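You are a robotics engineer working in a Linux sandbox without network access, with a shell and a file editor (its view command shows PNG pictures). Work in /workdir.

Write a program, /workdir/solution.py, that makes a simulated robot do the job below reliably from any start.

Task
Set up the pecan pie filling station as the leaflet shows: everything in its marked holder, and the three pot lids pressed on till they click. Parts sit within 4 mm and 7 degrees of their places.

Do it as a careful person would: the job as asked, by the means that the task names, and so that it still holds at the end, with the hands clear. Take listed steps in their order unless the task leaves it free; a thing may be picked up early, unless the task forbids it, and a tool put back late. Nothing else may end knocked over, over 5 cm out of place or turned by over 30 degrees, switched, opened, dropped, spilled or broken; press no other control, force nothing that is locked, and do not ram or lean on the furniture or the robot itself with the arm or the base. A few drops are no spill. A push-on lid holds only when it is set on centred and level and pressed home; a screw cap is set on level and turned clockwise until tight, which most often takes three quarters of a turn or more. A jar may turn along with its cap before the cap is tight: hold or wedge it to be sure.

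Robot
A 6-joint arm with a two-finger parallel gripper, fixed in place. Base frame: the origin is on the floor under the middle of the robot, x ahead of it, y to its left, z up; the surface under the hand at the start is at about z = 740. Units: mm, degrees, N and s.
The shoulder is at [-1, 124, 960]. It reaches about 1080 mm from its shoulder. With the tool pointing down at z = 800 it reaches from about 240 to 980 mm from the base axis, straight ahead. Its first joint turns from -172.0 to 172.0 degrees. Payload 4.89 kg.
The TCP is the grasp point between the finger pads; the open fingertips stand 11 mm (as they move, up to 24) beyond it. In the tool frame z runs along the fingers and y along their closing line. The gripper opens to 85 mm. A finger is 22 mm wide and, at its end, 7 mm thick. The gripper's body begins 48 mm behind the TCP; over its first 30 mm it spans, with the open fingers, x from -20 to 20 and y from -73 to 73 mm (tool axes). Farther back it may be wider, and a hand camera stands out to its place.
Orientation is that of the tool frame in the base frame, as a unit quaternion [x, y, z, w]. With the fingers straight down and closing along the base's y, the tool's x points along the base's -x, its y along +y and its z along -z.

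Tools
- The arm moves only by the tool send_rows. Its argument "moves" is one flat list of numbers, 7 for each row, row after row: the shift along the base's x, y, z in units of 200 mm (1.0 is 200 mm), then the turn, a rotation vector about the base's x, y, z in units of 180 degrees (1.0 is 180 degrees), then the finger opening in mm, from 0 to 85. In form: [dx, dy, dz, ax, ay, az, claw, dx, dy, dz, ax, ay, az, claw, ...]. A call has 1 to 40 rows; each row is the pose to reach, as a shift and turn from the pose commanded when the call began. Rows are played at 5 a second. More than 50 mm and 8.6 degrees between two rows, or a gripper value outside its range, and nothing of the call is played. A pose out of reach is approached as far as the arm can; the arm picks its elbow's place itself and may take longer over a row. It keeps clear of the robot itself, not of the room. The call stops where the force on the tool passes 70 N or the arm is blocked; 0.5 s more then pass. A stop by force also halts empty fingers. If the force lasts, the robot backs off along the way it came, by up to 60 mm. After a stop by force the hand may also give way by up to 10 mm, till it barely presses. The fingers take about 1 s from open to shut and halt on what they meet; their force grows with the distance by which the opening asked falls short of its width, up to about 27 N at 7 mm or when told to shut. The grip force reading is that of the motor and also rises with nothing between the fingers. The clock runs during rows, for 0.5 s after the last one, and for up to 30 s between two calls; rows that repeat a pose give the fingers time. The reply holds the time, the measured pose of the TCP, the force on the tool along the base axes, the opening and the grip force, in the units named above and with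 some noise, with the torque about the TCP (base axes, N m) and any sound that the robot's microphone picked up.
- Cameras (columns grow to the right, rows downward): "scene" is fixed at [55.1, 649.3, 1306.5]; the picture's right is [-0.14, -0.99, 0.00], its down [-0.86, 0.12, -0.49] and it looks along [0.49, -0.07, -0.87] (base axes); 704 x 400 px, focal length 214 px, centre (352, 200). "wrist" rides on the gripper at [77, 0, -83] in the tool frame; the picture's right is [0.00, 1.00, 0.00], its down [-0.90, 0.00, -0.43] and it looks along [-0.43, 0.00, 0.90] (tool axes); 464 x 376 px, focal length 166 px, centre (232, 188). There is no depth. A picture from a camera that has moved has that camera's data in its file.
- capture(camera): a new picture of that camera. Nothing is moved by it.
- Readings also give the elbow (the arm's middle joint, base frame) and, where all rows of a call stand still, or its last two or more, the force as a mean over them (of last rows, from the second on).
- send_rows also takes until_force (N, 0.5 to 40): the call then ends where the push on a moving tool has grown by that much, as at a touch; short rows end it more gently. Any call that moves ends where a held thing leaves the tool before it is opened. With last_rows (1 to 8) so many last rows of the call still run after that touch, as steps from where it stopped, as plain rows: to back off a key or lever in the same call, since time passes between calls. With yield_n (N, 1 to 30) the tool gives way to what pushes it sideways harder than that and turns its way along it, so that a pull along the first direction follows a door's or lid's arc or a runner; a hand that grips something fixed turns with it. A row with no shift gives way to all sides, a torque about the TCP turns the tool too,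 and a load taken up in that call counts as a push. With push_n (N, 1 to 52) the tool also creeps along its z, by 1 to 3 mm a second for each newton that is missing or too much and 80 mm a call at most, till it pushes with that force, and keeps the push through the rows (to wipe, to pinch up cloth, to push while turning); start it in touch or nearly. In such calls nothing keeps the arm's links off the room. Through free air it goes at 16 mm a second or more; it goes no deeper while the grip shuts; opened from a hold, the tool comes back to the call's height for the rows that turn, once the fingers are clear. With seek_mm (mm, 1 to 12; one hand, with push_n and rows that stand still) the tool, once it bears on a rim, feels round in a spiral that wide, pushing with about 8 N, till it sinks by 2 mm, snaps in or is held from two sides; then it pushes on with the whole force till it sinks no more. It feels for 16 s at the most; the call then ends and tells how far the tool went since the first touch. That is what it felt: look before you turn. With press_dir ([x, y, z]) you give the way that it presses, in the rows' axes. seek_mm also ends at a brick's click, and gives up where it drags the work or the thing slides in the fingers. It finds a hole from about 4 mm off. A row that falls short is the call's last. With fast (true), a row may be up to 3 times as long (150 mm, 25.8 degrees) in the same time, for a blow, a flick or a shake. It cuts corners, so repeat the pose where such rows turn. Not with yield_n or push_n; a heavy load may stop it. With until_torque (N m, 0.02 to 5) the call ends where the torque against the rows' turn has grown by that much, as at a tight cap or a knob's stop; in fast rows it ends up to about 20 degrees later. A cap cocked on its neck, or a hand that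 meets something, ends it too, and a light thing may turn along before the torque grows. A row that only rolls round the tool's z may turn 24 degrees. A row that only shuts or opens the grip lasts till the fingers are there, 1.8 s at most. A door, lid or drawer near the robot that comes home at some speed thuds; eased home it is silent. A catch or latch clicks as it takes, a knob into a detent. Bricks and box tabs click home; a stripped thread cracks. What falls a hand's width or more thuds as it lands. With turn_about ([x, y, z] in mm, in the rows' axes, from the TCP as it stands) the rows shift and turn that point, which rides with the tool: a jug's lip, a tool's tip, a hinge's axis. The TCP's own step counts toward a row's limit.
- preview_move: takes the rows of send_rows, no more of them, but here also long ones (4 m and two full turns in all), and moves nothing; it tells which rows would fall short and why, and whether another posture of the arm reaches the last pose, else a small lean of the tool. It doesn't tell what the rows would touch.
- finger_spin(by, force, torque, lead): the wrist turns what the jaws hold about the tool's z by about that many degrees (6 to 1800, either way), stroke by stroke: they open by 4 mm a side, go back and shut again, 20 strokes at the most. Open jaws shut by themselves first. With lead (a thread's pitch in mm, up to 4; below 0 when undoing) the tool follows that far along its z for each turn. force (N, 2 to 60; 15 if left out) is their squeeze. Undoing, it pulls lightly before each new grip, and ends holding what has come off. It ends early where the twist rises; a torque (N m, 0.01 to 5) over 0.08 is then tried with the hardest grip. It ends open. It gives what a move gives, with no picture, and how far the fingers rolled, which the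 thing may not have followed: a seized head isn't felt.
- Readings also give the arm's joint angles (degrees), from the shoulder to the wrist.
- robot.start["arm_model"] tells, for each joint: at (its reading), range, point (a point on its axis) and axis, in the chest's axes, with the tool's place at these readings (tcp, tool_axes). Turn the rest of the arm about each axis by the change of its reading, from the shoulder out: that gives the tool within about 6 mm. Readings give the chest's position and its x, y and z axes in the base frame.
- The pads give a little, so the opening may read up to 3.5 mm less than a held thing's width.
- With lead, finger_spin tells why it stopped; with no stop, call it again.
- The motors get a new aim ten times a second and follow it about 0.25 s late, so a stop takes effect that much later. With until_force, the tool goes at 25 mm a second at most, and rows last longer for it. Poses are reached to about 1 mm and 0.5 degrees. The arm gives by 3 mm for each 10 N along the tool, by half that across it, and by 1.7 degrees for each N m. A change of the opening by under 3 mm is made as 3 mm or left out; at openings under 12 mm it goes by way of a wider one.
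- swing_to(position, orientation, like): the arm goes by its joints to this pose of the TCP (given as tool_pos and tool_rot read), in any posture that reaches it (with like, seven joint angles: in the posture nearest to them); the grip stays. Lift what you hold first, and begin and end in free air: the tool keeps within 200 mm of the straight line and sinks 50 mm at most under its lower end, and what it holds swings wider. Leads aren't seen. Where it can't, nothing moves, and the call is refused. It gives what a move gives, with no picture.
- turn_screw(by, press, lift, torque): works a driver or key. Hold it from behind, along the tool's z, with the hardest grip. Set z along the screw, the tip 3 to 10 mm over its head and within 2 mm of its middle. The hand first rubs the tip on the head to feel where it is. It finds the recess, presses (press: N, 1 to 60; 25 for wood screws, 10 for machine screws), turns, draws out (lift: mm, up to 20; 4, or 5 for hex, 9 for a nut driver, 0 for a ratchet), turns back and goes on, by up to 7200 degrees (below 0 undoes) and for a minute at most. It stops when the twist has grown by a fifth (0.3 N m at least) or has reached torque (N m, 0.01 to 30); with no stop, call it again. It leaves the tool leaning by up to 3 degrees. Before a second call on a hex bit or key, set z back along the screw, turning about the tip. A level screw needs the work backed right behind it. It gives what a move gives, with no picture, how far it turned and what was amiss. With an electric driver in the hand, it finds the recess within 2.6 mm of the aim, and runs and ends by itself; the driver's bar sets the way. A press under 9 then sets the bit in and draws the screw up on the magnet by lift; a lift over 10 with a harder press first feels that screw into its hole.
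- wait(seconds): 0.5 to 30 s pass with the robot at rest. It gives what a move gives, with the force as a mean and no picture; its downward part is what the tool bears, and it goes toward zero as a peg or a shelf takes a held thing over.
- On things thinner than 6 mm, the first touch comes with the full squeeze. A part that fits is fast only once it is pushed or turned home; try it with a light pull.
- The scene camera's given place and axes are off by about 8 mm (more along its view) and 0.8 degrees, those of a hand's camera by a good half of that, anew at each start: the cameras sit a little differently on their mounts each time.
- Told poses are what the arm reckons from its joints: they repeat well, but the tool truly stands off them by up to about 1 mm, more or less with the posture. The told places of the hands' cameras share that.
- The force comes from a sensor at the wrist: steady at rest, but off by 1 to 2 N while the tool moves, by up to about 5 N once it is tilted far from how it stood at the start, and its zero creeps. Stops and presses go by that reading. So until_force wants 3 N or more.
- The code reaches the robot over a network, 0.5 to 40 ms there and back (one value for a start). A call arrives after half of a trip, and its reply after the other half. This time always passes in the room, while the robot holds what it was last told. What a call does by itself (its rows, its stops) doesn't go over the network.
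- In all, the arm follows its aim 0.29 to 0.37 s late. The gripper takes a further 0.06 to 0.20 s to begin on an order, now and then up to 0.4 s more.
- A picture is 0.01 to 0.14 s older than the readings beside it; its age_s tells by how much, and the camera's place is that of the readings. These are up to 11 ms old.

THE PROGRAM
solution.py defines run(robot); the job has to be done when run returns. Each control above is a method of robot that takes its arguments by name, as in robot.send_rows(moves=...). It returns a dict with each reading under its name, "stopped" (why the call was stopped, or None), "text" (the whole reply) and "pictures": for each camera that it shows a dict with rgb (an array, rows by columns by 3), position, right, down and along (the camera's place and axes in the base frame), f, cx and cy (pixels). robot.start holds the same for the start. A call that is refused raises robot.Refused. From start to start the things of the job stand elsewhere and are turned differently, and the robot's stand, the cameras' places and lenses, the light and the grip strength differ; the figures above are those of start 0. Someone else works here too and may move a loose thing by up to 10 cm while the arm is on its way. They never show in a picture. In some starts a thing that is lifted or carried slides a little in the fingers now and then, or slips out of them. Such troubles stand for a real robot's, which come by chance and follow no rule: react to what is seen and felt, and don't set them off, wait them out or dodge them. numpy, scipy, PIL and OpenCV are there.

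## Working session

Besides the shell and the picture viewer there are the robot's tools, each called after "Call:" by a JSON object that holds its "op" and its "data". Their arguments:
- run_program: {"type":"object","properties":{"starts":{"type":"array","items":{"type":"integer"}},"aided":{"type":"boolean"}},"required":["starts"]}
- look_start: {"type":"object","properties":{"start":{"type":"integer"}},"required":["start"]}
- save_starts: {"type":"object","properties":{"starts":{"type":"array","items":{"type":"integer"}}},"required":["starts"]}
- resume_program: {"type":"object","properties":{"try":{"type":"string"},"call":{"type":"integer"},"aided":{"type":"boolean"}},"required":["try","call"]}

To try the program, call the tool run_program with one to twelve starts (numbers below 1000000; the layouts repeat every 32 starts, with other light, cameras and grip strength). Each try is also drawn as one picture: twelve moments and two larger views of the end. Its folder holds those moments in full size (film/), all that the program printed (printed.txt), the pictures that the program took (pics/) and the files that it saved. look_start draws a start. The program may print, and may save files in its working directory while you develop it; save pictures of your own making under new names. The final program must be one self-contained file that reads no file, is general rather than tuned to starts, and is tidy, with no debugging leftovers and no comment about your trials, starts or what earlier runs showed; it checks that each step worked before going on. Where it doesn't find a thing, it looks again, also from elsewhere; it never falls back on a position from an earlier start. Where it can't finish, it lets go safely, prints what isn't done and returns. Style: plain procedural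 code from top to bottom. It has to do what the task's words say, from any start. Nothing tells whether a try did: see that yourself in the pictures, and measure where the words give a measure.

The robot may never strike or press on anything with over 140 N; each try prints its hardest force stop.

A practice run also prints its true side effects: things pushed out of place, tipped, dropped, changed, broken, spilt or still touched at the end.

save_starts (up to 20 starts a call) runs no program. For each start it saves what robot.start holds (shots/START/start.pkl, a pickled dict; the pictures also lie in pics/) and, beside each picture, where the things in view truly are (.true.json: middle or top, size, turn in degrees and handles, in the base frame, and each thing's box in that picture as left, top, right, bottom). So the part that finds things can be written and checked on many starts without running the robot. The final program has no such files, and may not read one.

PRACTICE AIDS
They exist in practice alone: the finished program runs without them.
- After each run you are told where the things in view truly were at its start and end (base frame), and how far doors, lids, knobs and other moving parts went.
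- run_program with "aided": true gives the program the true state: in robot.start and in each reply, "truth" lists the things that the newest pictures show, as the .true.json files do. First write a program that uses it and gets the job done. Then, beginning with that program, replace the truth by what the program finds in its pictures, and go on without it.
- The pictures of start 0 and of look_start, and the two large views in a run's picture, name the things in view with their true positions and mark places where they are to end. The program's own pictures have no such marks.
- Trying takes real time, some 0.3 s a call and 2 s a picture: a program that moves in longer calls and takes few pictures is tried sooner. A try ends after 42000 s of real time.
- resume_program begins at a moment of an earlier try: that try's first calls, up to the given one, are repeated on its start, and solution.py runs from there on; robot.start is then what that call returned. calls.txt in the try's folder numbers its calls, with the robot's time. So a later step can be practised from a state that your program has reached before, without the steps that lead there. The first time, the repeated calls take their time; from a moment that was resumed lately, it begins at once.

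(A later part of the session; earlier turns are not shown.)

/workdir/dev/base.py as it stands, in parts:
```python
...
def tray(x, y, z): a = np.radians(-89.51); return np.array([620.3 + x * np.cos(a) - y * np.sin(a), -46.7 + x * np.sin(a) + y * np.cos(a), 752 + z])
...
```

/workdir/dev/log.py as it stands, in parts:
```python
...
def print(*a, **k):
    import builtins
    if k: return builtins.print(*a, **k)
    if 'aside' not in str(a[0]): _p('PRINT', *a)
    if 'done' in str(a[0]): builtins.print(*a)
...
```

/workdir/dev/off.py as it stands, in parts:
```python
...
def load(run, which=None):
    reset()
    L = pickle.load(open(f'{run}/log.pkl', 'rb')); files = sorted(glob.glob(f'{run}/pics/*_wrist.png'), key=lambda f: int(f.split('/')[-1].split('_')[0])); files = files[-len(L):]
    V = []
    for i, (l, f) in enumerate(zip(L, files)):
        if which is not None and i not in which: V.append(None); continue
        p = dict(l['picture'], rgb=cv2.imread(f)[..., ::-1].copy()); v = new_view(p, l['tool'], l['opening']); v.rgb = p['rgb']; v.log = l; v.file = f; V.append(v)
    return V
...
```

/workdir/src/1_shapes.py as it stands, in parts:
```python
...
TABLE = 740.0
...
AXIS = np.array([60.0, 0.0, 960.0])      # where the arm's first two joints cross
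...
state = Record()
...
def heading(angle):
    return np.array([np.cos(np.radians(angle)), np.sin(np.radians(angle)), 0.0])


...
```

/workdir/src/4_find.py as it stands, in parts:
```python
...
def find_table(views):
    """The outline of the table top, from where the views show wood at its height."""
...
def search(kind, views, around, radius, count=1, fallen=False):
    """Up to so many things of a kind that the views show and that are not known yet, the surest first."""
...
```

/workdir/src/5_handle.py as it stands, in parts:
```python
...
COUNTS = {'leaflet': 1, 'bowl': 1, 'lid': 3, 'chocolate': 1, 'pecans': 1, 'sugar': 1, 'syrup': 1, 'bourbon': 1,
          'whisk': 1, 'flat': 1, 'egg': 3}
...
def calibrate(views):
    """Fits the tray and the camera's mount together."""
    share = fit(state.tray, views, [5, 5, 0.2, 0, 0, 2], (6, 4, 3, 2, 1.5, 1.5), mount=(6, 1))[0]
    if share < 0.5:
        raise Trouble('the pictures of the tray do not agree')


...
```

Call:
{"op": "run_program", "data": {"starts": [47,51,56,66,67,71,72,74,75,76], "aided": true}}

```text
start 47: the program did not end by itself; ended at 30 s after 22 calls; force stops 0; side effects: none; picture: runs/024_start47/film.png
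truly, at the start (base frame, mm): filling station tray middle [521.0, 504.0, 763.0], turned 135.0 degrees; small mixing bowl middle [311.0, 780.0, 778.0], turned 141.0 degrees; brown egg middle [386.0, 406.0, 759.0], turned 44.0 degrees; brown egg middle [5.0, 699.0, 759.0], turned -114.0 degrees; brown egg middle [169.0, 673.0, 759.0], turned -61.0 degrees; sugar pot middle [917.0, 42.0, 782.0], turned 131.0 degrees; pecan pot middle [557.0, 163.0, 782.0], turned 73.0 degrees; chocolate chip pot middle [951.0, 336.0, 782.0], turned 71.0 degrees; corn syrup bottle middle [797.0, 336.0, 807.0], turned -16.0 degrees; bourbon bottle middle [644.0, 218.0, 796.0], turned 154.0 degrees; short whisk middle [433.0, 282.0, 759.0], turned -34.0 degrees; pot lid middle [796.0, -74.0, 747.0], turned -36.0 degrees; pot lid middle [767.0, 183.0, 747.0], turned 158.0 degrees; pot lid middle [795.0, 86.0, 747.0], turned 135.0 degrees
truly, at the end (base frame, mm): filling station tray middle [521.0, 504.0, 763.0], turned 135.0 degrees; small mixing bowl middle [311.0, 780.0, 778.0], turned 141.0 degrees; brown egg middle [386.0, 406.0, 759.0], turned 44.0 degrees; brown egg middle [169.0, 673.0, 759.0], turned -61.0 degrees; sugar pot middle [917.0, 42.0, 782.0], turned 131.0 degrees; pecan pot middle [557.0, 163.0, 782.0], turned 73.0 degrees; chocolate chip pot middle [951.0, 336.0, 782.0], turned 71.0 degrees; corn syrup bottle middle [797.0, 336.0, 807.0], turned -16.0 degrees; bourbon bottle middle [644.0, 218.0, 796.0], turned 154.0 degrees; pot lid middle [796.0, -74.0, 747.0], turned -36.0 degrees; pot lid middle [767.0, 183.0, 747.0], turned 158.0 degrees; pot lid middle [795.0, 86.0, 747.0], turned 135.0 degrees; egg flat middle [171.0, 596.0, 749.0], turned -44.0 degrees

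start 51: the program did not end by itself; ended at 29 s after 22 calls; force stops 0; side effects: none; picture: runs/024_start51/film.png
truly, at the start (base frame, mm): filling station tray middle [478.0, 456.0, 763.0], turned 142.0 degrees; small mixing bowl middle [247.0, 763.0, 778.0], turned 153.0 degrees; brown egg middle [95.0, 729.0, 760.0], turned -20.0 degrees; brown egg middle [92.0, 545.0, 759.0], turned -144.0 degrees; brown egg middle [232.0, 465.0, 759.0], turned 81.0 degrees; sugar pot middle [876.0, 311.0, 782.0], turned -88.0 degrees; pecan pot middle [752.0, 192.0, 782.0], turned -101.0 degrees; chocolate chip pot middle [717.0, -83.0, 782.0], turned -79.0 degrees; corn syrup bottle middle [704.0, 259.0, 807.0], turned -138.0 degrees; bourbon bottle middle [649.0, 85.0, 796.0], turned -92.0 degrees; short whisk middle [339.0, 309.0, 759.0], turned -48.0 degrees; pot lid middle [614.0, 166.0, 747.0], turned 168.0 degrees; pot lid middle [750.0, 19.0, 747.0], turned 64.0 degrees; pot lid middle [619.0, 2.0, 747.0], turned 85.0 degrees; leaflet middle [701.0, 645.0, 873.0], turned -41.0 degrees
truly, at the end (base frame, mm): filling station tray middle [478.0, 456.0, 763.0], turned 142.0 degrees; small mixing bowl middle [247.0, 763.0, 778.0], turned 153.0 degrees; brown egg middle [95.0, 729.0, 760.0], turned -20.0 degrees; brown egg middle [92.0, 545.0, 759.0], turned -144.0 degrees; brown egg middle [232.0, 465.0, 759.0], turned 81.0 degrees; sugar pot middle [876.0, 311.0, 782.0], turned -88.0 degrees; pecan pot middle [752.0, 192.0, 782.0], turned -101.0 degrees; chocolate chip pot middle [717.0, -83.0, 782.0], turned -79.0 degrees; corn syrup bottle middle [704.0, 259.0, 807.0], turned -138.0 degrees; bourbon bottle middle [649.0,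 85.0, 796.0], turned -92.0 degrees; short whisk middle [339.0, 309.0, 759.0], turned -48.0 degrees; pot lid middle [614.0, 166.0, 747.0], turned 168.0 degrees; pot lid middle [750.0, 19.0, 747.0], turned 64.0 degrees; pot lid middle [619.0, 2.0, 747.0], turned 85.0 degrees; egg flat middle [119.0, 635.0, 749.0], turned -45.0 degrees

start 56: the program ran to its end; ended at 1701 s after 1162 calls; force stops 0; side effects: none; picture: runs/024_start56/film.png
truly, at the start (base frame, mm): filling station tray middle [602.0, 18.0, 763.0], turned -98.0 degrees; small mixing bowl middle [637.0, 415.0, 778.0], turned -44.0 degrees; brown egg middle [474.0, 434.0, 772.0], turned -163.0 degrees; brown egg middle [379.0, 578.0, 759.0], turned -140.0 degrees; brown egg middle [397.0, 287.0, 759.0], turned 12.0 degrees; sugar pot middle [515.0, -261.0, 782.0], turned 88.0 degrees; pecan pot middle [607.0, -265.0, 782.0], turned -72.0 degrees; chocolate chip pot middle [563.0, -443.0, 782.0], turned 3.0 degrees; corn syrup bottle middle [395.0, -431.0, 807.0], turned 58.0 degrees; bourbon bottle middle [408.0, -145.0, 796.0], turned 122.0 degrees; short whisk middle [384.0, 117.0, 759.0], turned -91.0 degrees; pot lid middle [429.0, -325.0, 747.0], turned -115.0 degrees; pot lid middle [817.0, -180.0, 747.0], turned -152.0 degrees; pot lid middle [827.0, -318.0, 747.0], turned -156.0 degrees
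truly, at the end (base frame, mm): filling station tray middle [602.0, 18.0, 763.0], turned -98.0 degrees; small mixing bowl middle [641.0, 124.0, 789.0], turned -43.0 degrees; brown egg middle [519.0, 13.0, 779.0], turned -173.0 degrees; brown egg middle [497.0, -139.0, 779.0], turned -26.0 degrees; brown egg middle [508.0, -64.0, 779.0], turned 41.0 degrees; sugar pot middle [595.0, 0.0, 793.0], turned 163.0 degrees; pecan pot middle [585.0, -76.0, 793.0], turned -72.0 degrees; chocolate chip pot middle [573.0, -152.0, 793.0], turned 18.0 degrees; corn syrup bottle middle [672.0, -43.0, 818.0], turned 58.0 degrees; bourbon bottle middle [660.0, -131.0, 807.0], turned 122.0 degrees; short whisk middle [540.0, 206.0, 865.0], turned -74.0 degrees; pot lid middle [595.0, 0.0, 834.0], turned -41.0 degrees; pot lid middle [585.0, -76.0, 834.0], turned -151.0 degrees; pot lid middle [573.0, -152.0, 834.0], turned -142.0 degrees; leaflet middle [898.0, 125.0, 873.0], turned -90.0 degrees
done

start 66: the program ran to its end; ended at 1486 s after 1022 calls; force stops 0; side effects: none; picture: runs/024_start66/film.png
truly, at the start (base frame, mm): filling station tray middle [378.0, 419.0, 763.0], turned -44.0 degrees; small mixing bowl middle [179.0, 731.0, 778.0], turned 162.0 degrees; brown egg middle [-93.0, 547.0, 759.0], turned 39.0 degrees; brown egg middle [154.0, 402.0, 760.0], turned 87.0 degrees; brown egg middle [-11.0, 613.0, 761.0], turned -13.0 degrees; sugar pot middle [522.0, 180.0, 782.0], turned -33.0 degrees; pecan pot middle [605.0, 135.0, 782.0], turned -137.0 degrees; chocolate chip pot middle [693.0, 220.0, 782.0], turned 92.0 degrees; corn syrup bottle middle [445.0, 51.0, 807.0], turned 49.0 degrees; bourbon bottle middle [683.0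, 111.0, 796.0], turned 30.0 degrees; short whisk middle [237.0, 269.0, 759.0], turned -52.0 degrees; pot lid middle [707.0, 4.0, 747.0], turned -166.0 degrees; pot lid middle [385.0, 120.0, 747.0], turned 129.0 degrees; pot lid middle [567.0, 39.0, 747.0], turned -63.0 degrees; leaflet middle [584.0, 585.0, 873.0], turned -48.0 degrees
truly, at the end (base frame, mm): filling station tray middle [378.0, 419.0, 763.0], turned -44.0 degrees; small mixing bowl middle [314.0, 510.0, 789.0], turned 162.0 degrees; brown egg middle [389.0, 297.0, 779.0], turned 96.0 degrees; brown egg middle [444.0, 242.0, 779.0], turned 20.0 degrees; brown egg middle [336.0, 351.0, 779.0], turned -105.0 degrees; sugar pot middle [387.0, 402.0, 793.0], turned 11.0 degrees; pecan pot middle [442.0, 349.0, 793.0], turned -124.0 degrees; chocolate chip pot middle [498.0, 295.0, 793.0], turned 107.0 degrees; corn syrup bottle middle [468.0, 440.0, 818.0], turned 49.0 degrees; bourbon bottle middle [533.0, 379.0, 807.0], turned 31.0 degrees; short whisk middle [237.0, 269.0, 759.0], turned -52.0 degrees; pot lid middle [498.0, 295.0, 834.0], turned -167.0 degrees; pot lid middle [387.0, 402.0, 834.0], turned -155.0 degrees; pot lid middle [442.0, 349.0, 834.0], turned -47.0 degrees; egg flat middle [30.0, 518.0, 749.0], turned -41.0 degrees
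not done: egg 3, egg 2, egg 1, whisk

start 67: the program ran to its end; ended at 1107 s after 747 calls; force stops 0; side effects: none; picture: runs/024_start67/film.png
truly, at the start (base frame, mm): filling station tray middle [374.0, 487.0, 763.0], turned -42.0 degrees; small mixing bowl middle [172.0, 881.0, 778.0], turned -169.0 degrees; brown egg middle [-10.0, 812.0, 759.0], turned -175.0 degrees; brown egg middle [120.0, 633.0, 759.0], turned 116.0 degrees; brown egg middle [151.0, 458.0, 760.0], turned 13.0 degrees; sugar pot middle [657.0, 96.0, 782.0], turned 4.0 degrees; pecan pot middle [842.0, 258.0, 782.0], turned 151.0 degrees; chocolate chip pot middle [530.0, 206.0, 782.0], turned -47.0 degrees; corn syrup bottle middle [665.0, 372.0, 807.0], turned 11.0 degrees; bourbon bottle middle [558.0, 280.0, 796.0], turned 21.0 degrees; short whisk middle [249.0, 356.0, 759.0], turned -44.0 degrees; pot lid middle [350.0, 206.0, 747.0], turned -103.0 degrees; pot lid middle [455.0, 154.0, 747.0], turned -100.0 degrees; pot lid middle [600.0, -20.0, 747.0], turned -22.0 degrees; leaflet middle [526.0, 702.0, 873.0], turned -47.0 degrees
truly, at the end (base frame, mm): filling station tray middle [374.0, 487.0, 763.0], turned -42.0 degrees; small mixing bowl middle [306.0, 578.0, 789.0], turned -169.0 degrees; brown egg middle [446.0, 312.0, 779.0], turned -118.0 degrees; brown egg middle [394.0, 365.0, 779.0], turned 99.0 degrees; brown egg middle [337.0, 416.0, 779.0], turned 59.0 degrees; sugar pot middle [384.0, 472.0, 793.0], turned 78.0 degrees; pecan pot middle [893.0, 270.0, 767.0], turned 103.0 degrees; chocolate chip pot middle [499.0, 369.0, 793.0], turned -47.0 degrees; corn syrup bottle middle [463.0, 512.0, 818.0], turned 11.0 degrees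; bourbon bottle middle [530.0, 452.0, 807.0], turned 21.0 degrees; short whisk middle [184.0, 540.0, 865.0], turned -11.0 degrees; pot lid middle [350.0, 206.0, 747.0], turned -103.0 degrees; pot lid middle [384.0, 472.0, 834.0], turned -40.0 degrees; pot lid middle [499.0, 369.0, 834.0], turned -22.0 degrees; leaflet middle [526.0, 702.0, 873.0], turned -47.0 degrees
not done: pecans, pecans lid

start 71: the program ran to its end; ended at 1239 s after 829 calls; force stops 0; side effects: none; picture: runs/024_start71/film.png
truly, at the start (base frame, mm): filling station tray middle [478.0, 482.0, 763.0], turned -46.0 degrees; small mixing bowl middle [266.0, 818.0, 778.0], turned -117.0 degrees; brown egg middle [207.0, 484.0, 759.0], turned -134.0 degrees; brown egg middle [110.0, 830.0, 759.0], turned 66.0 degrees; brown egg middle [61.0, 752.0, 760.0], turned 115.0 degrees; sugar pot middle [711.0, 320.0, 782.0], turned 164.0 degrees; pecan pot middle [640.0, 100.0, 782.0], turned 113.0 degrees; chocolate chip pot middle [755.0, 130.0, 782.0], turned -23.0 degrees; corn syrup bottle middle [876.0, 334.0, 807.0], turned -159.0 degrees; bourbon bottle middle [884.0, 103.0, 796.0], turned -107.0 degrees; short whisk middle [390.0, 339.0, 759.0], turned -45.0 degrees; pot lid middle [574.0, 158.0, 747.0], turned 138.0 degrees; pot lid middle [642.0, 228.0, 747.0], turned 171.0 degrees; pot lid middle [824.0, 11.0, 747.0], turned -85.0 degrees; egg flat middle [138.0, 633.0, 749.0], turned -45.0 degrees
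truly, at the end (base frame, mm): filling station tray middle [478.0, 482.0, 763.0], turned -46.0 degrees; small mixing bowl middle [415.0, 578.0, 789.0], turned -117.0 degrees; brown egg middle [486.0, 356.0, 779.0], turned 158.0 degrees; brown egg middle [543.0, 302.0, 779.0], turned 127.0 degrees; brown egg middle [432.0, 415.0, 779.0], turned 111.0 degrees; sugar pot middle [487.0, 465.0, 793.0], turned 59.0 degrees; pecan pot middle [540.0, 410.0, 793.0], turned 128.0 degrees; chocolate chip pot middle [593.0, 354.0, 793.0], turned -7.0 degrees; corn syrup bottle middle [569.0, 499.0, 818.0], turned -159.0 degrees; bourbon bottle middle [631.0, 436.0, 807.0], turned -106.0 degrees; short whisk middle [292.0, 548.0, 865.0], turned -32.0 degrees; pot lid middle [540.0, 410.0, 834.0], turned 138.0 degrees; pot lid middle [487.0, 465.0, 834.0], turned -110.0 degrees; pot lid middle [593.0, 354.0, 834.0], turned -83.0 degrees; leaflet middle [654.0, 685.0, 873.0], turned -44.0 degrees
done

start 72: the program ran to its end; ended at 1462 s after 1066 calls; force stops 0; side effects: none; picture: runs/024_start72/film.png
truly, at the start (base frame, mm): filling station tray middle [421.0, 581.0, 763.0], turned -42.0 degrees; small mixing bowl middle [202.0, 890.0, 778.0], turned -58.0 degrees; brown egg middle [141.0, 689.0, 765.0], turned -41.0 degrees; brown egg middle [93.0, 573.0, 759.0], turned -101.0 degrees; brown egg middle [60.0, 656.0, 762.0], turned 129.0 degrees; sugar pot middle [598.0, 362.0, 782.0], turned -114.0 degrees; pecan pot middle [785.0, 297.0, 782.0], turned -108.0 degrees; chocolate chip pot middle [692.0, 405.0, 782.0], turned 137.0 degrees; corn syrup bottle middle [617.0, 222.0, 807.0], turned -54.0 degrees; bourbon bottle middle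 [670.0, 313.0, 796.0], turned -171.0 degrees; short whisk middle [270.0, 431.0, 759.0], turned -51.0 degrees; pot lid middle [506.0, 225.0, 747.0], turned 36.0 degrees; pot lid middle [438.0, 293.0, 747.0], turned 49.0 degrees; pot lid middle [821.0, 184.0, 747.0], turned -83.0 degrees; egg flat middle [67.0, 704.0, 749.0], turned -45.0 degrees
truly, at the end (base frame, mm): filling station tray middle [421.0, 581.0, 763.0], turned -42.0 degrees; small mixing bowl middle [351.0, 673.0, 789.0], turned -54.0 degrees; brown egg middle [435.0, 457.0, 779.0], turned -18.0 degrees; brown egg middle [497.0, 408.0, 779.0], turned -133.0 degrees; brown egg middle [378.0, 508.0, 779.0], turned 13.0 degrees; sugar pot middle [431.0, 566.0, 793.0], turned -39.0 degrees; pecan pot middle [489.0, 514.0, 793.0], turned -108.0 degrees; chocolate chip pot middle [546.0, 462.0, 793.0], turned 152.0 degrees; corn syrup bottle middle [510.0, 606.0, 818.0], turned -54.0 degrees; short whisk middle [230.0, 634.0, 865.0], turned -16.0 degrees; pot lid middle [546.0, 462.0, 834.0], turned 51.0 degrees; pot lid middle [489.0, 514.0, 834.0], turned 49.0 degrees; pot lid middle [431.0, 566.0, 834.0], turned -23.0 degrees; leaflet middle [707.0, 720.0, 873.0], turned -51.0 degrees
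done

start 74: the program ran to its end; ended at 1413 s after 992 calls; force stops 0; side effects: none; picture: runs/024_start74/film.png
truly, at the start (base frame, mm): filling station tray middle [446.0, 386.0, 763.0], turned -49.0 degrees; small mixing bowl middle [277.0, 784.0, 778.0], turned 41.0 degrees; brown egg middle [164.0, 633.0, 759.0], turned 47.0 degrees; brown egg middle [-23.0, 752.0, 759.0], turned -81.0 degrees; brown egg middle [219.0, 427.0, 760.0], turned 93.0 degrees; sugar pot middle [552.0, 30.0, 782.0], turned -46.0 degrees; pecan pot middle [755.0, -25.0, 782.0], turned 129.0 degrees; chocolate chip pot middle [865.0, 56.0, 782.0], turned 14.0 degrees; corn syrup bottle middle [810.0, 206.0, 807.0], turned -166.0 degrees; bourbon bottle middle [743.0, 277.0, 796.0], turned -75.0 degrees; short whisk middle [284.0, 273.0, 759.0], turned -40.0 degrees; pot lid middle [656.0, 214.0, 747.0], turned 116.0 degrees; pot lid middle [682.0, 70.0, 747.0], turned -171.0 degrees; pot lid middle [701.0, -107.0, 747.0], turned -86.0 degrees; egg flat middle [103.0, 527.0, 749.0], turned -45.0 degrees; leaflet middle [607.0, 581.0, 873.0], turned -47.0 degrees
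truly, at the end (base frame, mm): filling station tray middle [447.0, 386.0, 763.0], turned -49.0 degrees; small mixing bowl middle [391.0, 483.0, 789.0], turned 41.0 degrees; brown egg middle [448.0, 259.0, 779.0], turned 83.0 degrees; brown egg middle [502.0, 203.0, 779.0], turned 22.0 degrees; brown egg middle [397.0, 317.0, 779.0], turned 47.0 degrees; sugar pot middle [455.0, 369.0, 793.0], turned 29.0 degrees; pecan pot middle [506.0, 312.0, 793.0], turned 129.0 degrees; chocolate chip pot middle [557.0, 253.0, 793.0], turned 30.0 degrees; corn syrup bottle middle [538.0, 399.0, 818.0], turned -166.0 degrees; bourbon bottle middle [597.0, 333.0, 807.0], turned -76.0 degrees; short whisk middle [264.0, 462.0, 865.0], turned -30.0 degrees; pot lid middle [557.0, 253.0, 834.0], turned 116.0 degrees; pot lid middle [506.0, 312.0, 834.0], turned -170.0 degrees; pot lid middle [455.0, 369.0, 834.0], turned -55.0 degrees; leaflet middle [607.0, 581.0, 873.0], turned -47.0 degrees
done

start 75: the program ran to its end; ended at 1096 s after 745 calls; force stops 0; side effects: none; picture: runs/024_start75/film.png
truly, at the start (base frame, mm): filling station tray middle [558.0, 538.0, 763.0], turned -46.0 degrees; small mixing bowl middle [401.0, 846.0, 778.0], turned 131.0 degrees; brown egg middle [51.0, 736.0, 759.0], turned -146.0 degrees; brown egg middle [259.0, 563.0, 759.0], turned -161.0 degrees; brown egg middle [96.0, 891.0, 760.0], turned -142.0 degrees; sugar pot middle [954.0, 323.0, 782.0], turned -116.0 degrees; pecan pot middle [732.0, 318.0, 782.0], turned -42.0 degrees; chocolate chip pot middle [807.0, 224.0, 782.0], turned -132.0 degrees; corn syrup bottle middle [845.0, 315.0, 807.0], turned 75.0 degrees; bourbon bottle middle [768.0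, 382.0, 796.0], turned -178.0 degrees; short whisk middle [466.0, 342.0, 759.0], turned -27.0 degrees; pot lid middle [597.0, 240.0, 747.0], turned 49.0 degrees; pot lid middle [670.0, 168.0, 747.0], turned 114.0 degrees; pot lid middle [721.0, 58.0, 747.0], turned 133.0 degrees; egg flat middle [173.0, 668.0, 749.0], turned -45.0 degrees
truly, at the end (base frame, mm): filling station tray middle [558.0, 538.0, 763.0], turned -46.0 degrees; small mixing bowl middle [497.0, 634.0, 789.0], turned 130.0 degrees; brown egg middle [568.0, 416.0, 779.0], turned 83.0 degrees; brown egg middle [513.0, 472.0, 779.0], turned 113.0 degrees; brown egg middle [618.0, 357.0, 779.0], turned -29.0 degrees; sugar pot middle [567.0, 523.0, 793.0], turned -86.0 degrees; pecan pot middle [620.0, 466.0, 793.0], turned -42.0 degrees; chocolate chip pot middle [673.0, 411.0, 793.0], turned -117.0 degrees; corn syrup bottle middle [649.0, 556.0, 818.0], turned 76.0 degrees; bourbon bottle middle [711.0, 491.0, 807.0], turned -178.0 degrees; short whisk middle [371.0, 606.0, 865.0], turned 85.0 degrees; pot lid middle [673.0, 411.0, 834.0], turned 48.0 degrees; pot lid middle [567.0, 523.0, 834.0], turned -172.0 degrees; pot lid middle [620.0, 466.0, 834.0], turned 133.0 degrees; leaflet middle [781.0, 717.0, 873.0], turned -48.0 degrees
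done

start 76: the program ran to its end; ended at 1742 s after 1201 calls; force stops 0; side effects: none; picture: runs/024_start76/film.png
truly, at the start (base frame, mm): filling station tray middle [513.0, 496.0, 763.0], turned -45.0 degrees; small mixing bowl middle [397.0, 849.0, 778.0], turned -132.0 degrees; brown egg middle [242.0, 861.0, 759.0], turned 97.0 degrees; brown egg middle [243.0, 438.0, 759.0], turned -48.0 degrees; brown egg middle [270.0, 674.0, 760.0], turned -70.0 degrees; sugar pot middle [805.0, 361.0, 782.0], turned 96.0 degrees; pecan pot middle [529.0, 166.0, 782.0], turned 33.0 degrees; chocolate chip pot middle [806.0, 37.0, 782.0], turned 86.0 degrees; corn syrup bottle middle [628.0, 187.0, 807.0], turned 152.0 degrees; bourbon bottle middle [818.0, 241.0, 796.0], turned 13.0 degrees; short whisk middle [398.0, 338.0, 759.0], turned -41.0 degrees; pot lid middle [687.0, 263.0, 747.0], turned 97.0 degrees; pot lid middle [733.0, 148.0, 747.0], turned 176.0 degrees; pot lid middle [731.0, -29.0, 747.0], turned -44.0 degrees; leaflet middle [780.0, 651.0, 873.0], turned -38.0 degrees
truly, at the end (base frame, mm): filling station tray middle [513.0, 496.0, 763.0], turned -45.0 degrees; small mixing bowl middle [449.0, 591.0, 789.0], turned -131.0 degrees; brown egg middle [467.0, 428.0, 779.0], turned 116.0 degrees; brown egg middle [525.0, 369.0, 779.0], turned -18.0 degrees; brown egg middle [576.0, 318.0, 779.0], turned -101.0 degrees; sugar pot middle [523.0, 480.0, 793.0], turned 6.0 degrees; pecan pot middle [576.0, 425.0, 793.0], turned 18.0 degrees; chocolate chip pot middle [631.0, 371.0, 793.0], turned 101.0 degrees; corn syrup bottle middle [603.0, 515.0, 818.0], turned 152.0 degrees; bourbon bottle middle [668.0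, 452.0, 807.0], turned 12.0 degrees; short whisk middle [324.0, 559.0, 865.0], turned -28.0 degrees; pot lid middle [576.0, 425.0, 834.0], turned 97.0 degrees; pot lid middle [523.0, 480.0, 834.0], turned -109.0 degrees; pot lid middle [631.0, 371.0, 834.0], turned -44.0 degrees; leaflet middle [780.0, 651.0, 873.0], turned -38.0 degrees
done
```

```bash
cd /workdir; for s in 47 51; do echo == $s; cat runs/024_start$s/printed.txt | tail -20; cat runs/024_start$s/trace.txt; tail -3 runs/024_start$s/calls.txt; done; cat dev/t.py; python3 dev/t.py runs/024_start{66,67}
```

```text
== 47
  29.5 c15 v6 calibrate [ 3.5 -2.4 12.   0.6  0.2  0.2] [0.85, 3063.0, 0.32] z 751.6 
20 27.0 s preview_move
21 29.5 s send_rows
22 29.5 s capture
== 51
  29.0 c15 v6 calibrate [-0.3  4.2 -2.3 -0.1  0.3  0.1] [0.89, 3008.59, 0.25] z 751.6 
20 26.6 s preview_move
21 29.0 s send_rows
22 29.0 s capture
"""short digest of traces: t.py runs..."""
import sys,re
for r in sys.argv[1:]:
    L=open(r+'/trace.txt').read().split('\n'); print('=====',r, L[-2][:12])
    for i,l in enumerate(L):
        if ('!!' in l and "None ['heard: snap']" not in l) or 'PRINT' in l or ' search ' in l or 'find_again' in l or ('False' in l and 'try_step' not in l and 'sits_well egg' not in l) or 'touched' in l: print(l[:200])
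        elif ' in hand ' in l:
            n=[float(x) for x in re.findall(r'-?\d+\.\d*',l.split('in hand')[1].split('width')[0])]
            if n[0]<.5 or max(map(abs,n[1:4]))>5 or max(map(abs,n[4:7]))>3: print(l[:200])
    e=[]
    for i,l in enumerate(L):
        m=re.search(r'sits_well egg (\d) (\w+)',l)
        if m:
            q=re.search(r'tilt ([\d.]+) az.*?(?:tilt (\d+)\])?\s*(\(.*)?$',L[i-1])
            if q: e.append(f"{m[1]}:{q[1]}({q[2]}){'' if m[2]=='False' else '*'}")
    print('eggs',' '.join(e))
===== runs/024_start66 1485.9 c823 
  24.1 c15 v6 search sugar [(0.16, [521.0, 179.0, 782.0], 0)] 
 594.8 c331 v74 in hand 0.45 foot [-0.2 -0.1 -0.5] turn [ 0.2 -0.   0. ] width 42.0 tilt 0.2 [true-me [-0.3 -0.4 -0.3] tilt 0]
 935.1 c528 v116 in hand 0.30 foot [ 0.9 -0.1 -1.7] turn [0.2 0.  0. ] width 40.4 tilt 0.7 [true-me [-0.6  0.7 -1.6] tilt 2]
 973.8 c550 v121 in hand 0.48 foot [ 0.6 -0.1 -1.7] turn [ 0.2 -0.   0. ] width 42.0 tilt 0.4 [true-me [-0.4  1.1 -1.8] tilt 2]
1251.2 c706 v153 in hand 0.47 foot [ 0.3  0.1 -0.4] turn [-0.1  0.7 -0. ] width 53.6 tilt 0.5 [true-me [-0.6  0.   0. ] tilt 0]
1452.2 c821 v174 still_there whisk False [0.58, 149.06, 0.33] [true-me [-8.2 10.  -1.4] tilt 86] 
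1452.2 c821 v174 pick_up whisk False score 47 beta 56 tilt 30 open 36 width 36.4 grip 0.1 
1454.5 c822 PRINT whisk: there is no place to look from
1454.5 c822 PRINT whisk: there is no place to look from
1454.5 c822 PRINT whisk: there is no place to look from
1454.5 c822 PRINT whisk: there is no place to look from
1454.5 c822 PRINT whisk: there is no place to look from
1454.5 c822 PRINT whisk: there is no place to look from
1454.5 c822 PRINT whisk: there is no place to look from
1485.9 c823 PRINT egg 3: there is no place to look from
1485.9 c823 PRINT egg 3: there is no clear way for the arm
1485.9 c823 PRINT egg 3: there is no clear way for the arm
1485.9 c823 PRINT egg 3: there is no clear way for the arm
1485.9 c823 PRINT egg 3: there is no clear way for the arm
1485.9 c823 PRINT egg 3: there is no clear way for the arm
1485.9 c823 PRINT egg 3: there is no clear way for the arm
1485.9 c823 PRINT egg 3: there is no clear way for the arm
1485.9 c823 PRINT egg 3: there is no clear way for the arm
1485.9 c823 PRINT egg 3: there is no clear way for the arm
1485.9 c823 PRINT egg 3: there is no clear way for the arm
1485.9 c823 PRINT egg 3: there is no clear way for the arm
1485.9 c823 PRINT egg 3: there is no clear way for the arm
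1485.9 c823 PRINT egg 3: there is no clear way for the arm
1485.9 c823 PRINT egg 3: there is no clear way for the arm
1485.9 c823 PRINT egg 3: there is no clear way for the arm
1485.9 c823 PRINT egg 3: there is no clear way for the arm
1485.9 c823 PRINT egg 2: there is no place to look from
1485.9 c823 PRINT egg 2: there is no clear way for the arm
1485.9 c823 PRINT egg 2: there is no clear way for the arm
1485.9 c823 PRINT egg 2: there is no clear way for the arm
1485.9 c823 PRINT egg 2: there is no clear way for the arm
1485.9 c823 PRINT egg 2: there is no clear way for the arm
1485.9 c823 PRINT egg 2: there is no clear way for the arm
1485.9 c823 PRINT egg 2: there is no clear way for the arm
1485.9 c823 PRINT egg 2: there is no clear way for the arm
1485.9 c823 PRINT egg 2: there is no clear way for the arm
1485.9 c823 PRINT egg 2: there is no clear way for the arm
1485.9 c823 PRINT egg 2: there is no clear way for the arm
1485.9 c823 PRINT egg 2: there is no clear way for the arm
1485.9 c823 PRINT egg 2: there is no clear way for the arm
1485.9 c823 PRINT egg 2: there is no clear way for the arm
1485.9 c823 PRINT egg 2: there is no clear way for the arm
1485.9 c823 PRINT egg 2: there is no clear way for the arm
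1485.9 c823 PRINT egg 1: there is no place to look from
1485.9 c823 PRINT egg 1: there is no clear way for the arm
1485.9 c823 PRINT egg 1: there is no clear way for the arm
1485.9 c823 PRINT egg 1: there is no clear way for the arm
1485.9 c823 PRINT egg 1: there is no clear way for the arm
1485.9 c823 PRINT egg 1: there is no clear way for the arm
1485.9 c823 PRINT egg 1: there is no clear way for the arm
1485.9 c823 PRINT egg 1: there is no clear way for the arm
1485.9 c823 PRINT egg 1: there is no clear way for the arm
1485.9 c823 PRINT egg 1: there is no clear way for the arm
1485.9 c823 PRINT egg 1: there is no clear way for the arm
1485.9 c823 PRINT egg 1: there is no clear way for the arm
1485.9 c823 PRINT egg 1: there is no clear way for the arm
1485.9 c823 PRINT egg 1: there is no clear way for the arm
1485.9 c823 PRINT egg 1: there is no clear way for the arm
1485.9 c823 PRINT egg 1: there is no clear way for the arm
1485.9 c823 PRINT egg 1: there is no clear way for the arm
1485.9 c823 PRINT taking the hand away: there is no clear way for the arm
1485.9 c823 PRINT not done: egg 3, egg 2, egg 1, whisk
eggs 3:8.2(8) 3:5.7(6) 3:7.8(8) 3:7.6(8) 3:1.5(2) 3:4.6(4)* 2:4.5(5) 2:6.8(7) 2:14.6(16) 2:9.7(10) 2:14.3(15) 2:7.0(8) 2:21.8(23) 2:8.0(8) 2:7.7(8) 2:7.7(8) 2:2.7(2)* 1:8.4(8) 1:8.1(9) 1:10.5(11) 1:7.0(8) 1:8.2(9) 1:5.6(6)*
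===== runs/024_start67 1106.7 c575 
  90.0 c32 v12 in hand 0.54 foot [-0.2 -4.5  3.7] turn [ 3.1 -0.1  0. ] width 4.5 tilt 3.1 [true-me [-1.2  1.1 -0.3] tilt 4]
 132.8 c54 v18 in hand 0.43 foot [ 2.1 -0.  -1.8] turn [ 0.1 -0.  -0.1] width 56.0 tilt 98.4 [true-me [-1.3  0.6 -1.7] tilt 97]
 813.1 c425 !! stopped in row 5: the held thing left the tool; the commanded pose is now the measured one [] [823.7 267.9 939.1] [0.0, -0.1, -0.1] 1.6
 813.1 c425 PRINT pecans: it slipped out of the fingers
 826.4 c433 v100 search pecans [(0.34, [893.0, 270.0, 767.0], 90)] 
 826.4 c433 v100 find_again pecans 
 833.5 c437 PRINT pecans: there is no way to grip it
 841.9 c441 PRINT pecans: there is no way to grip it
 850.3 c445 PRINT pecans: there is no way to grip it
 858.6 c449 PRINT pecans: there is no way to grip it
 866.9 c453 PRINT pecans: there is no way to grip it
 875.2 c457 PRINT pecans: there is no way to grip it
 883.6 c461 PRINT pecans: there is no way to grip it
1004.6 c527 !! stopped in row 3: the held thing left the tool; the commanded pose is now the measured one [] [499.6 369.2 869.6] [-0.1, -0.1, -0.5] 24.3
1106.7 c575 PRINT not done: pecans, pecans lid
eggs 3:2.9(4) 3:9.5(10) 3:5.8(6) 3:5.5(6)* 2:7.6(7) 2:4.6(5)* 1:7.0(7) 1:7.5(7) 1:6.1(6) 1:3.8(4) 1:7.3(8) 1:5.6(5)* 3:6.0(7)* 2:4.8(5)* 1:5.9(5)*
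```

```bash
cd /workdir && ls -la --time-style=full-iso runs/024_start47 runs/024_start51 runs/024_start56 | head -50; ps aux --sort=-rss | head -8; free -m; dmesg 2>/dev/null | tail -5; cat /sys/fs/cgroup/memory.events /sys/fs/cgroup/memory.max /sys/fs/cgroup/memory.peak 2>/dev/null; df -h /workdir /tmp | cat
```

```text
runs/024_start47:
total 1256
drwxr-xr-x  4 agent agent    4096 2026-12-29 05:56:45.987351450 +0000 .
drwxr-xr-x 58 agent agent    4096 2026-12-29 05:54:53.363347334 +0000 ..
-rw-r--r--  1 agent agent     434 1970-01-01 00:00:00.000000000 +0000 calls.txt
drwxr-xr-x  2 agent agent    4096 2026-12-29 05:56:45.895351447 +0000 film
-rw-r--r--  1 agent agent 1161223 1970-01-01 00:00:00.000000000 +0000 film.png
-rw-r--r--  1 agent agent   19825 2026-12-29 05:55:31.869925189 +0000 log.pkl
drwxr-xr-x  2 agent agent    4096 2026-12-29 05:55:31.843260431 +0000 pics
-rw-r--r--  1 agent agent       0 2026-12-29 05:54:39.895346841 +0000 printed.txt
-rw-r--r--  1 agent agent   75723 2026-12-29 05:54:39.544390638 +0000 solution.py
-rw-r--r--  1 agent agent      86 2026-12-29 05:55:34.323348831 +0000 trace.txt

runs/024_start51:
total 1132
drwxr-xr-x  4 agent agent    4096 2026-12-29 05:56:53.823351736 +0000 .
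drwxr-xr-x 58 agent agent    4096 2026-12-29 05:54:53.363347334 +0000 ..
-rw-r--r--  1 agent agent     434 1970-01-01 00:00:00.000000000 +0000 calls.txt
drwxr-xr-x  2 agent agent    4096 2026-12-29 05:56:53.767351734 +0000 film
-rw-r--r--  1 agent agent 1036038 1970-01-01 00:00:00.000000000 +0000 film.png
-rw-r--r--  1 agent agent   19825 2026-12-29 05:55:33.119136655 +0000 log.pkl
drwxr-xr-x  2 agent agent    4096 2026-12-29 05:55:33.083757207 +0000 pics
-rw-r--r--  1 agent agent       0 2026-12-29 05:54:39.903346842 +0000 printed.txt
-rw-r--r--  1 agent agent   75723 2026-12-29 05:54:39.523139859 +0000 solution.py
-rw-r--r--  1 agent agent      87 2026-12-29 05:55:35.899348888 +0000 trace.txt

runs/024_start56:
total 2704
drwxr-xr-x  4 agent agent    4096 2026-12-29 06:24:05.671411379 +0000 .
drwxr-xr-x 58 agent agent    4096 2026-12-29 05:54:53.363347334 +0000 ..
-rw-r--r--  1 agent agent   26413 1970-01-01 00:00:00.000000000 +0000 calls.txt
drwxr-xr-x  2 agent agent    4096 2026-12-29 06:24:05.527411374 +0000 film
-rw-r--r--  1 agent agent 1496933 1970-01-01 00:00:00.000000000 +0000 film.png
-rw-r--r--  1 agent agent 1084077 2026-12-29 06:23:30.591410097 +0000 log.pkl
drwxr-xr-x  2 agent agent   20480 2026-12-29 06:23:30.544681922 +0000 pics
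-rw-r--r--  1 agent agent       5 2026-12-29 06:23:33.371724334 +0000 printed.txt
-rw-r--r--  1 agent agent   75723 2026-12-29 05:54:39.632440293 +0000 solution.py
-rw-r--r--  1 agent agent   32880 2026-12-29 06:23:33.371724334 +0000 trace.txt
USER       PID %CPU %MEM    VSZ   RSS TTY      STAT START   TIME COMMAND
root         1  0.4  0.3  65640 13456 ?        S<Ll 00:36   1:33 /process_api --firecracker-init --addr 0.0.0.0:2024 --max-ws-buffer-size 32768 --block-local-connections --log-vsock-port 5002 --control-vsock-port 5001 --listen-vsock-port 2024 --tcp-readiness-only --auth-required
agent     5657  0.0  0.1   7112  4192 ?        R    06:33   0:00 ps aux --sort=-rss
agent      436  0.0  0.0   6008  3452 ?        Ss   00:36   0:02 bash /dev/fd/3
agent     5652  0.0  0.0   6008  3212 ?        S    06:33   0:00 bash /dev/fd/3
agent     5658  0.0  0.0   7696  3192 ?        S    06:33   0:00 head -8
agent     5653  0.0  0.0   5748  2788 ?        S    06:33   0:00 bash /dev/fd/3
               total        used        free      shared  buff/cache   available
Mem:            3984         330        3605          13         278        3654
Swap:              0           0           0
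Filesystem      Size  Used Avail Use% Mounted on
/dev/vda        252G  3.0G   79G   4% /
/dev/vda        252G  3.0G   79G   4% /
```

```bash
cd /workdir && cat > /tmp/m1.py <<'E'
exec(open('/workdir/dev/off.py').read())
import resource
for run in sys.argv[1:]:
    V = load(run, range(7))[:7]; state.tool = V[-1].tool
    state.table = find_table(V[:1]); t0 = time.time()
    state.tray = search('tray', V[:1], np.r_[AXIS[:2], TABLE] + 600 * heading(25), 650)[0]; state.things = [state.tray]
    calibrate(V); state.table = find_table(V)
    for kind, count in COUNTS.items():
        t0=time.time(); state.things += search(kind, V, state.tray.pos, 800, count); print(kind, round(time.time()-t0,1), resource.getrusage(resource.RUSAGE_SELF).ru_maxrss//1024, end='; ')
    print()
E
python3 /tmp/m1.py runs/024_start47 runs/024_start51
```

```text
leaflet 1.8 266; bowl 1.3 266; lid 0.5 266; chocolate 0.3 266; pecans 0.5 266; sugar 0.3 266; syrup 1.2 314; bourbon 0.9 339; whisk 6.5 581; flat 5.8 628; egg 8.6 628; 
leaflet 1.2 628; bowl 1.4 628; lid 0.5 628; chocolate 0.3 628; pecans 0.3 628; sugar 0.3 628; syrup 1.2 628; bourbon 0.8 628; whisk 5.4 628; flat 6.0 662; egg 5.5 662; 
```

```bash
cd /workdir && grep -n -B12 -A2 "still_there whisk" runs/024_start66/trace.txt | cut -c1-220; tail -12 runs/024_start66/calls.txt; grep -B6 -A8 "pecans: it slipped" runs/024_start67/trace.txt | cut -c1-220; python3 dev/t.py runs/024_start{56,71,72,74,75,76}
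```

```text
343-1391.2 c786 v167 try_step pecans lid True ----------------- 
344-1397.1 c789 v168 still_there lid True [0.95, 106.49, 0.25] [true-me [0.4 0.2 0. ] tilt 0] 
345-1404.0 c793 v168 pick_up lid True score 57 beta 0 tilt 0 open 73 width 58.0 grip 42.6 
346-1408.6 c795 v169 in hand 0.69 foot [-0.2  0.   0. ] turn [-0.2  0.7 -0. ] width 58.0 tilt 0.7 [true-me [-0.  -0.3  0.1] tilt 0]
347-1408.6 c795 v169 seen_seat [-0. -0.  0.] [0.8, 412.84, 0.29] 
348-1411.8 c797 v169 creep True foot z 828.3 xy [497.8 295.1] F [0.4, -0.8, 1.3] 
349-1427.2 c807 !! None ['heard: snap'] [498.7 295.1 864.6] [-3.2, -1.1, 27.2] 24.8
350-1429.4 c809 v169 press_lid True 
351-1438.6 c814 v171 look_closely lid [0.96, 192.37, 0.3] [498.  294.9 834.4] tilt 1.9 az 10 [true-me [-0.   0.1 -0.4] tilt 0] 
352-1438.6 c814 v171 sits_well chocolate lid True off [ 0.6 -0.3  0.3] foot 0.48 
353-1438.6 c814 v171 try_step chocolate lid True ----------------- 
354-1445.5 c818 v173 look_closely whisk [0.66, 256.6, 0.26] [209.8 305.  755.9] tilt 85.7 az -52 [true-me [-8.2 10.  -1.4] tilt 86] 
355:1452.2 c821 v174 still_there whisk False [0.58, 149.06, 0.33] [true-me [-8.2 10.  -1.4] tilt 86] 
356-1452.2 c821 v174 pick_up whisk False score 47 beta 56 tilt 30 open 36 width 36.4 grip 0.1 
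357-1452.2 c821 v174 try_step whisk False ----------------- 
1011 1439.0 s preview_move
1012 1441.7 s send_rows
1013 1441.7 s capture
1014 1441.9 s preview_move
1015 1445.5 s send_rows
1016 1445.5 s capture
1017 1446.5 s preview_move
1018 1450.5 s send_rows
1019 1452.2 s send_rows
1020 1452.2 s capture
1021 1454.5 s send_rows
1022 1485.9 s send_rows
 795.2 c417 v96 look_closely sugar [0.83, 208.24, 0.3] [384.3 471.2 792.8] tilt 0.6 az 141 [true-me [-0.3  0.8  0.2] tilt 0] 
 795.2 c417 v96 sits_well sugar True off [-0.3  0.5 -0.6] foot 0.21 
 795.2 c417 v96 try_step sugar True ----------------- 
 802.5 c420 v97 still_there pecans True [0.83, 115.35, 0.3] [true-me [-0.2 -0.   0. ] tilt 0] 
 810.8 c424 v97 pick_up pecans True score 57 beta 0 tilt 0 open 69 width 54.1 grip 41.0 
 813.1 c425 !! stopped in row 5: the held thing left the tool; the commanded pose is now the measured one [] [823.7 267.9 939.1] [0.0, -0.1, -0.1] 1.6
 813.1 c425 PRINT pecans: it slipped out of the fingers
 826.4 c433 v100 search pecans [(0.34, [893.0, 270.0, 767.0], 90)] 
 826.4 c433 v100 find_again pecans 
 833.5 c437 v102 look_closely pecans [0.89, 213.43, 0.24] [893.  270.  767.2] tilt 90.2 az 13 [true-me [-0.   0.  -0.2] tilt 90] 
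 833.5 c437 PRINT pecans: there is no way to grip it
 841.9 c441 v104 look_closely pecans [0.88, 214.7, 0.23] [893.  269.5 767.6] tilt 90.1 az 13 [true-me [ 0.   0.5 -0.6] tilt 90] 
 841.9 c441 PRINT pecans: there is no way to grip it
 850.3 c445 v106 look_closely pecans [0.89, 213.12, 0.23] [893.1 269.8 767.3] tilt 90.1 az 13 [true-me [-0.1  0.2 -0.3] tilt 90] 
 850.3 c445 PRINT pecans: there is no way to grip it
===== runs/024_start56 1700.9 c911 
  96.6 c32 v12 in hand 0.42 foot [1.4 1.6 2.3] turn [-0.1  1.4 -0.2] width 3.7 tilt 1.6 [true-me [1.1 0.6 0.2] tilt 4]
 616.0 c322 v70 in hand 0.44 foot [ 0.4  0.  -0.2] turn [-0.1 -0.1  0. ] width 42.2 tilt 0.1 [true-me [-0.2 -0.  -0.4] tilt 2]
1700.9 c911 PRINT done
eggs 3:6.3(6) 3:13.8(13) 3:7.3(7) 3:8.0(8) 3:9.6(9) 3:5.6(5) 3:10.4(10) 3:11.4(11) 3:5.0(5)* 2:11.5(11) 2:4.9(5) 2:2.8(2)* 1:6.3(7) 1:7.5(8) 1:7.4(8) 1:5.1(6)* 3:6.2(5)* 2:2.8(3)* 1:7.0(6) 1:6.7(7) 1:2.6(1) 1:5.7(7) 1:7.9(10) 1:7.6(9) 1:8.5(10) 1:7.7(10) 1:9.8(12) 1:8.3(9) 1:5.6(8)*
===== runs/024_start71 1238.6 c655 
   4.8 c3 v0 search tray [(0.23, [478.0, 476.0, 746.0], 0)] (7s)
  94.2 c32 v12 in hand 0.62 foot [ 0.  -6.6 -0.5] turn [3.3 0.2 0.1] width 4.8 tilt 3.2 [true-me [-2.4  2.4 -1.3] tilt 4]
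1238.6 c655 PRINT done
eggs 3:4.6(4) 3:7.1(7) 3:8.8(9) 3:5.2(5)* 2:7.3(7) 2:9.3(10) 2:6.8(8) 2:6.9(6) 2:8.3(9) 2:4.6(5) 2:3.6(2)* 1:5.7(6) 1:2.5(2) 1:5.8(6) 1:4.7(5)* 3:5.6(6)* 2:3.7(3)* 1:4.7(5)*
===== runs/024_start72 1462.4 c823 
  87.5 c32 v12 in hand 0.73 foot [-0.2 -5.2  0.2] turn [ 3.1 -1.  -0.3] width 3.3 tilt 3.3 [true-me [-1.4  1.2 -0.9] tilt 4]
 168.1 c76 v23 in hand 0.48 foot [-1.1  0.1  0.3] turn [-0.   0.   0.1] width 41.6 tilt 0.4 [true-me [ 0.  -1.5  0.5] tilt 2]
 590.2 c320 v76 in hand 0.65 foot [-5.3 -0.2 12.4] turn [0.  0.2 0. ] width 22.8 tilt 0.2 [true-me [ 1.1 -1.   4.3] tilt 1]
1462.4 c823 PRINT done
eggs 3:8.7(9) 3:3.8(5) 3:5.0(5) 3:5.5(7)* 2:8.0(8) 2:9.5(9) 2:5.6(6)* 1:7.0(7) 1:5.5(5)* 3:9.1(9) 3:8.7(9) 3:18.0(19) 3:5.8(6) 3:6.3(6) 3:5.4(6) 3:8.0(8) 3:5.1(5) 3:3.4(3) 3:8.2(8) 3:3.9(3)* 2:5.7(6)* 1:6.6(6) 1:9.5(10) 1:7.9(8) 1:5.4(6)*
===== runs/024_start74 1413.2 c793 
  94.6 c32 v12 in hand 0.44 foot [0.5 2.3 2.6] turn [-1.3  0.2  0. ] width 4.4 tilt 1.4 [true-me [ 0.2 -0.6  1.5] tilt 3]
1179.1 c661 v141 still_there lid False [0.0, 101.1, 0.0] [true-me [52.7 69.   0. ] tilt 0] 
1179.1 c661 v141 pick_up lid False score 55 beta 0 tilt 0 open 73 width 73.2 grip 0.1 
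1191.9 c669 v144 search lid [(0.77, [735.0, 139.0, 747.0], 0)] 
1191.9 c669 v144 find_again lid 
1413.2 c793 PRINT done
eggs 3:13.6(14) 3:3.3(3) 3:7.1(7) 3:10.6(10) 3:5.8(6) 3:6.7(6) 3:8.2(8) 3:7.0(7) 3:6.6(6) 3:6.3(6) 3:8.1(8) 3:5.1(5)* 2:5.3(5) 2:5.7(6) 2:5.0(5)* 1:7.0(7) 1:7.9(8) 1:5.7(6) 1:5.6(5)* 3:5.2(5)* 2:5.2(5)* 1:5.3(6)*
===== runs/024_start75 1096.1 c590 
  90.3 c32 v12 in hand 0.48 foot [-0.4 -4.4  2.6] turn [2.5 0.  0.1] width 4.4 tilt 2.5 [true-me [-0.8  0.5  0.5] tilt 4]
 741.4 c393 PRINT whisk: it does not go into its place
 771.3 c407 v91 search whisk [(0.69, [253.0, 845.0, 756.0], 86)] 
 771.3 c407 v91 find_again whisk 
 784.2 c414 v94 still_there whisk False [0.3, 129.88, 0.27] [true-me [16.6  4.6 -0.8] tilt 86] 
 784.2 c414 v94 pick_up whisk False score 51 beta 56 tilt 30 open 36 width 36.0 grip 0.1 
 799.5 c422 v97 search whisk [(0.68, [253.0, 845.0, 756.0], 86)] 
 799.5 c422 v97 find_again whisk 
 841.5 c450 PRINT whisk: it does not go into its place
 869.1 c464 v108 search whisk [(0.68, [251.0, 847.0, 756.0], 86)] 
 869.1 c464 v108 find_again whisk 
 911.5 c492 PRINT whisk: it does not go into its place
 939.5 c506 v119 search whisk [(0.68, [252.0, 846.0, 756.0], 86)] 
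 939.5 c506 v119 find_again whisk 
 982.2 c534 PRINT whisk: it does not go into its place
1010.0 c548 v130 search whisk [(0.66, [251.0, 846.0, 756.0], 86)] 
1010.0 c548 v130 find_again whisk 
1096.1 c590 PRINT done
eggs 3:6.2(6) 3:4.3(4)* 2:4.1(4)* 1:3.5(4)* 3:4.0(5)* 2:5.9(5)* 1:4.0(4)*
===== runs/024_start76 1741.9 c930 
  90.1 c32 v12 in hand 0.74 foot [ 0.9 -5.2  0.2] turn [ 3.6 -0.3 -0.3] width 4.4 tilt 3.4 [true-me [-0.1  2.4 -0.8] tilt 4]
 502.3 c259 v65 in hand 0.35 foot [-0.7  0.2  2.4] turn [-0.3 -0.1  0.3] width 42.0 tilt 98.2 [true-me [-0.6 -2.   1.7] tilt 97]
1281.5 c686 v162 still_there pecans False [0.02, 112.05, 0.55] [true-me [-4.7 98.2  0. ] tilt 0] 
1281.5 c686 v162 pick_up pecans False score 57 beta 0 tilt 0 open 69 width 68.8 grip 0.0 
1295.8 c694 v165 search pecans [(0.43, [520.0, 264.0, 782.0], 0)] 
1295.8 c694 v165 find_again pecans 
1400.3 c752 !! stopped in row 3: the held thing left the tool; the commanded pose is now the measured one [] [520.1 478.7 867.9] [-1.9, 0.5, -0.3] 24.0
1517.2 c820 v188 still_there whisk False [0.55, 142.13, 0.32] [true-me [-11.   10.5  -1.1] tilt 86] 
1517.2 c820 v188 pick_up whisk False score 52 beta 56 tilt 30 open 36 width 36.4 grip 0.1 
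1531.8 c828 v191 search whisk [(0.54, [353.0, 375.0, 756.0], 86)] 
1531.8 c828 v191 find_again whisk 
1547.2 c835 v194 still_there whisk False [0.57, 140.62, 0.29] [true-me [-11.4  10.7  -0.8] tilt 86] 
1547.2 c835 v194 pick_up whisk False score 52 beta 56 tilt 30 open 36 width 36.0 grip 0.0 
1561.8 c843 v197 search whisk [(0.57, [353.0, 375.0, 756.0], 86)] 
1561.8 c843 v197 find_again whisk 
1577.2 c850 v200 still_there whisk False [0.58, 140.69, 0.32] [true-me [-10.2  10.   -1. ] tilt 86] 
1577.2 c850 v200 pick_up whisk False score 52 beta 56 tilt 30 open 36 width 36.0 grip 0.1 
1591.7 c858 v203 search whisk [(0.53, [352.0, 375.0, 756.0], 86)] 
1591.7 c858 v203 find_again whisk 
1607.4 c865 v206 still_there whisk False [0.54, 142.14, 0.32] [true-me [-8.7  9.  -1.8] tilt 86] 
1607.4 c865 v206 pick_up whisk False score 52 beta 56 tilt 29 open 36 width 35.6 grip 0.1 
1622.2 c873 v209 search whisk [(0.53, [353.0, 375.0, 756.0], 86)] 
1622.2 c873 v209 find_again whisk 
1637.6 c880 v212 still_there whisk False [0.54, 140.7, 0.33] [true-me [-8.4  8.5 -1.4] tilt 86] 
1637.6 c880 v212 pick_up whisk False score 52 beta 56 tilt 29 open 36 width 35.6 grip 0.0 
1652.4 c888 v215 search whisk [(0.61, [353.0, 375.0, 755.0], 86)] 
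1652.4 c888 v215 find_again whisk 
1741.9 c930 PRINT done
eggs 3:7.3(7) 3:4.4(4) 3:3.8(4) 3:5.4(5) 3:13.5(14) 3:7.5(7) 3:6.7(6) 3:5.9(6) 3:3.6(4)* 2:6.5(6) 2:3.4(3) 2:8.6(8) 2:4.1(4) 2:8.1(8) 2:7.4(7) 2:18.6(18) 2:7.4(7) 2:5.8(6)* 1:4.6(4) 1:9.4(10) 1:2.5(2) 1:7.0(7) 1:3.9(4) 1:7.5(8) 1:5.4(5)* 3:4.6(5)* 2:5.8(6)* 1:5.4(6)*
```

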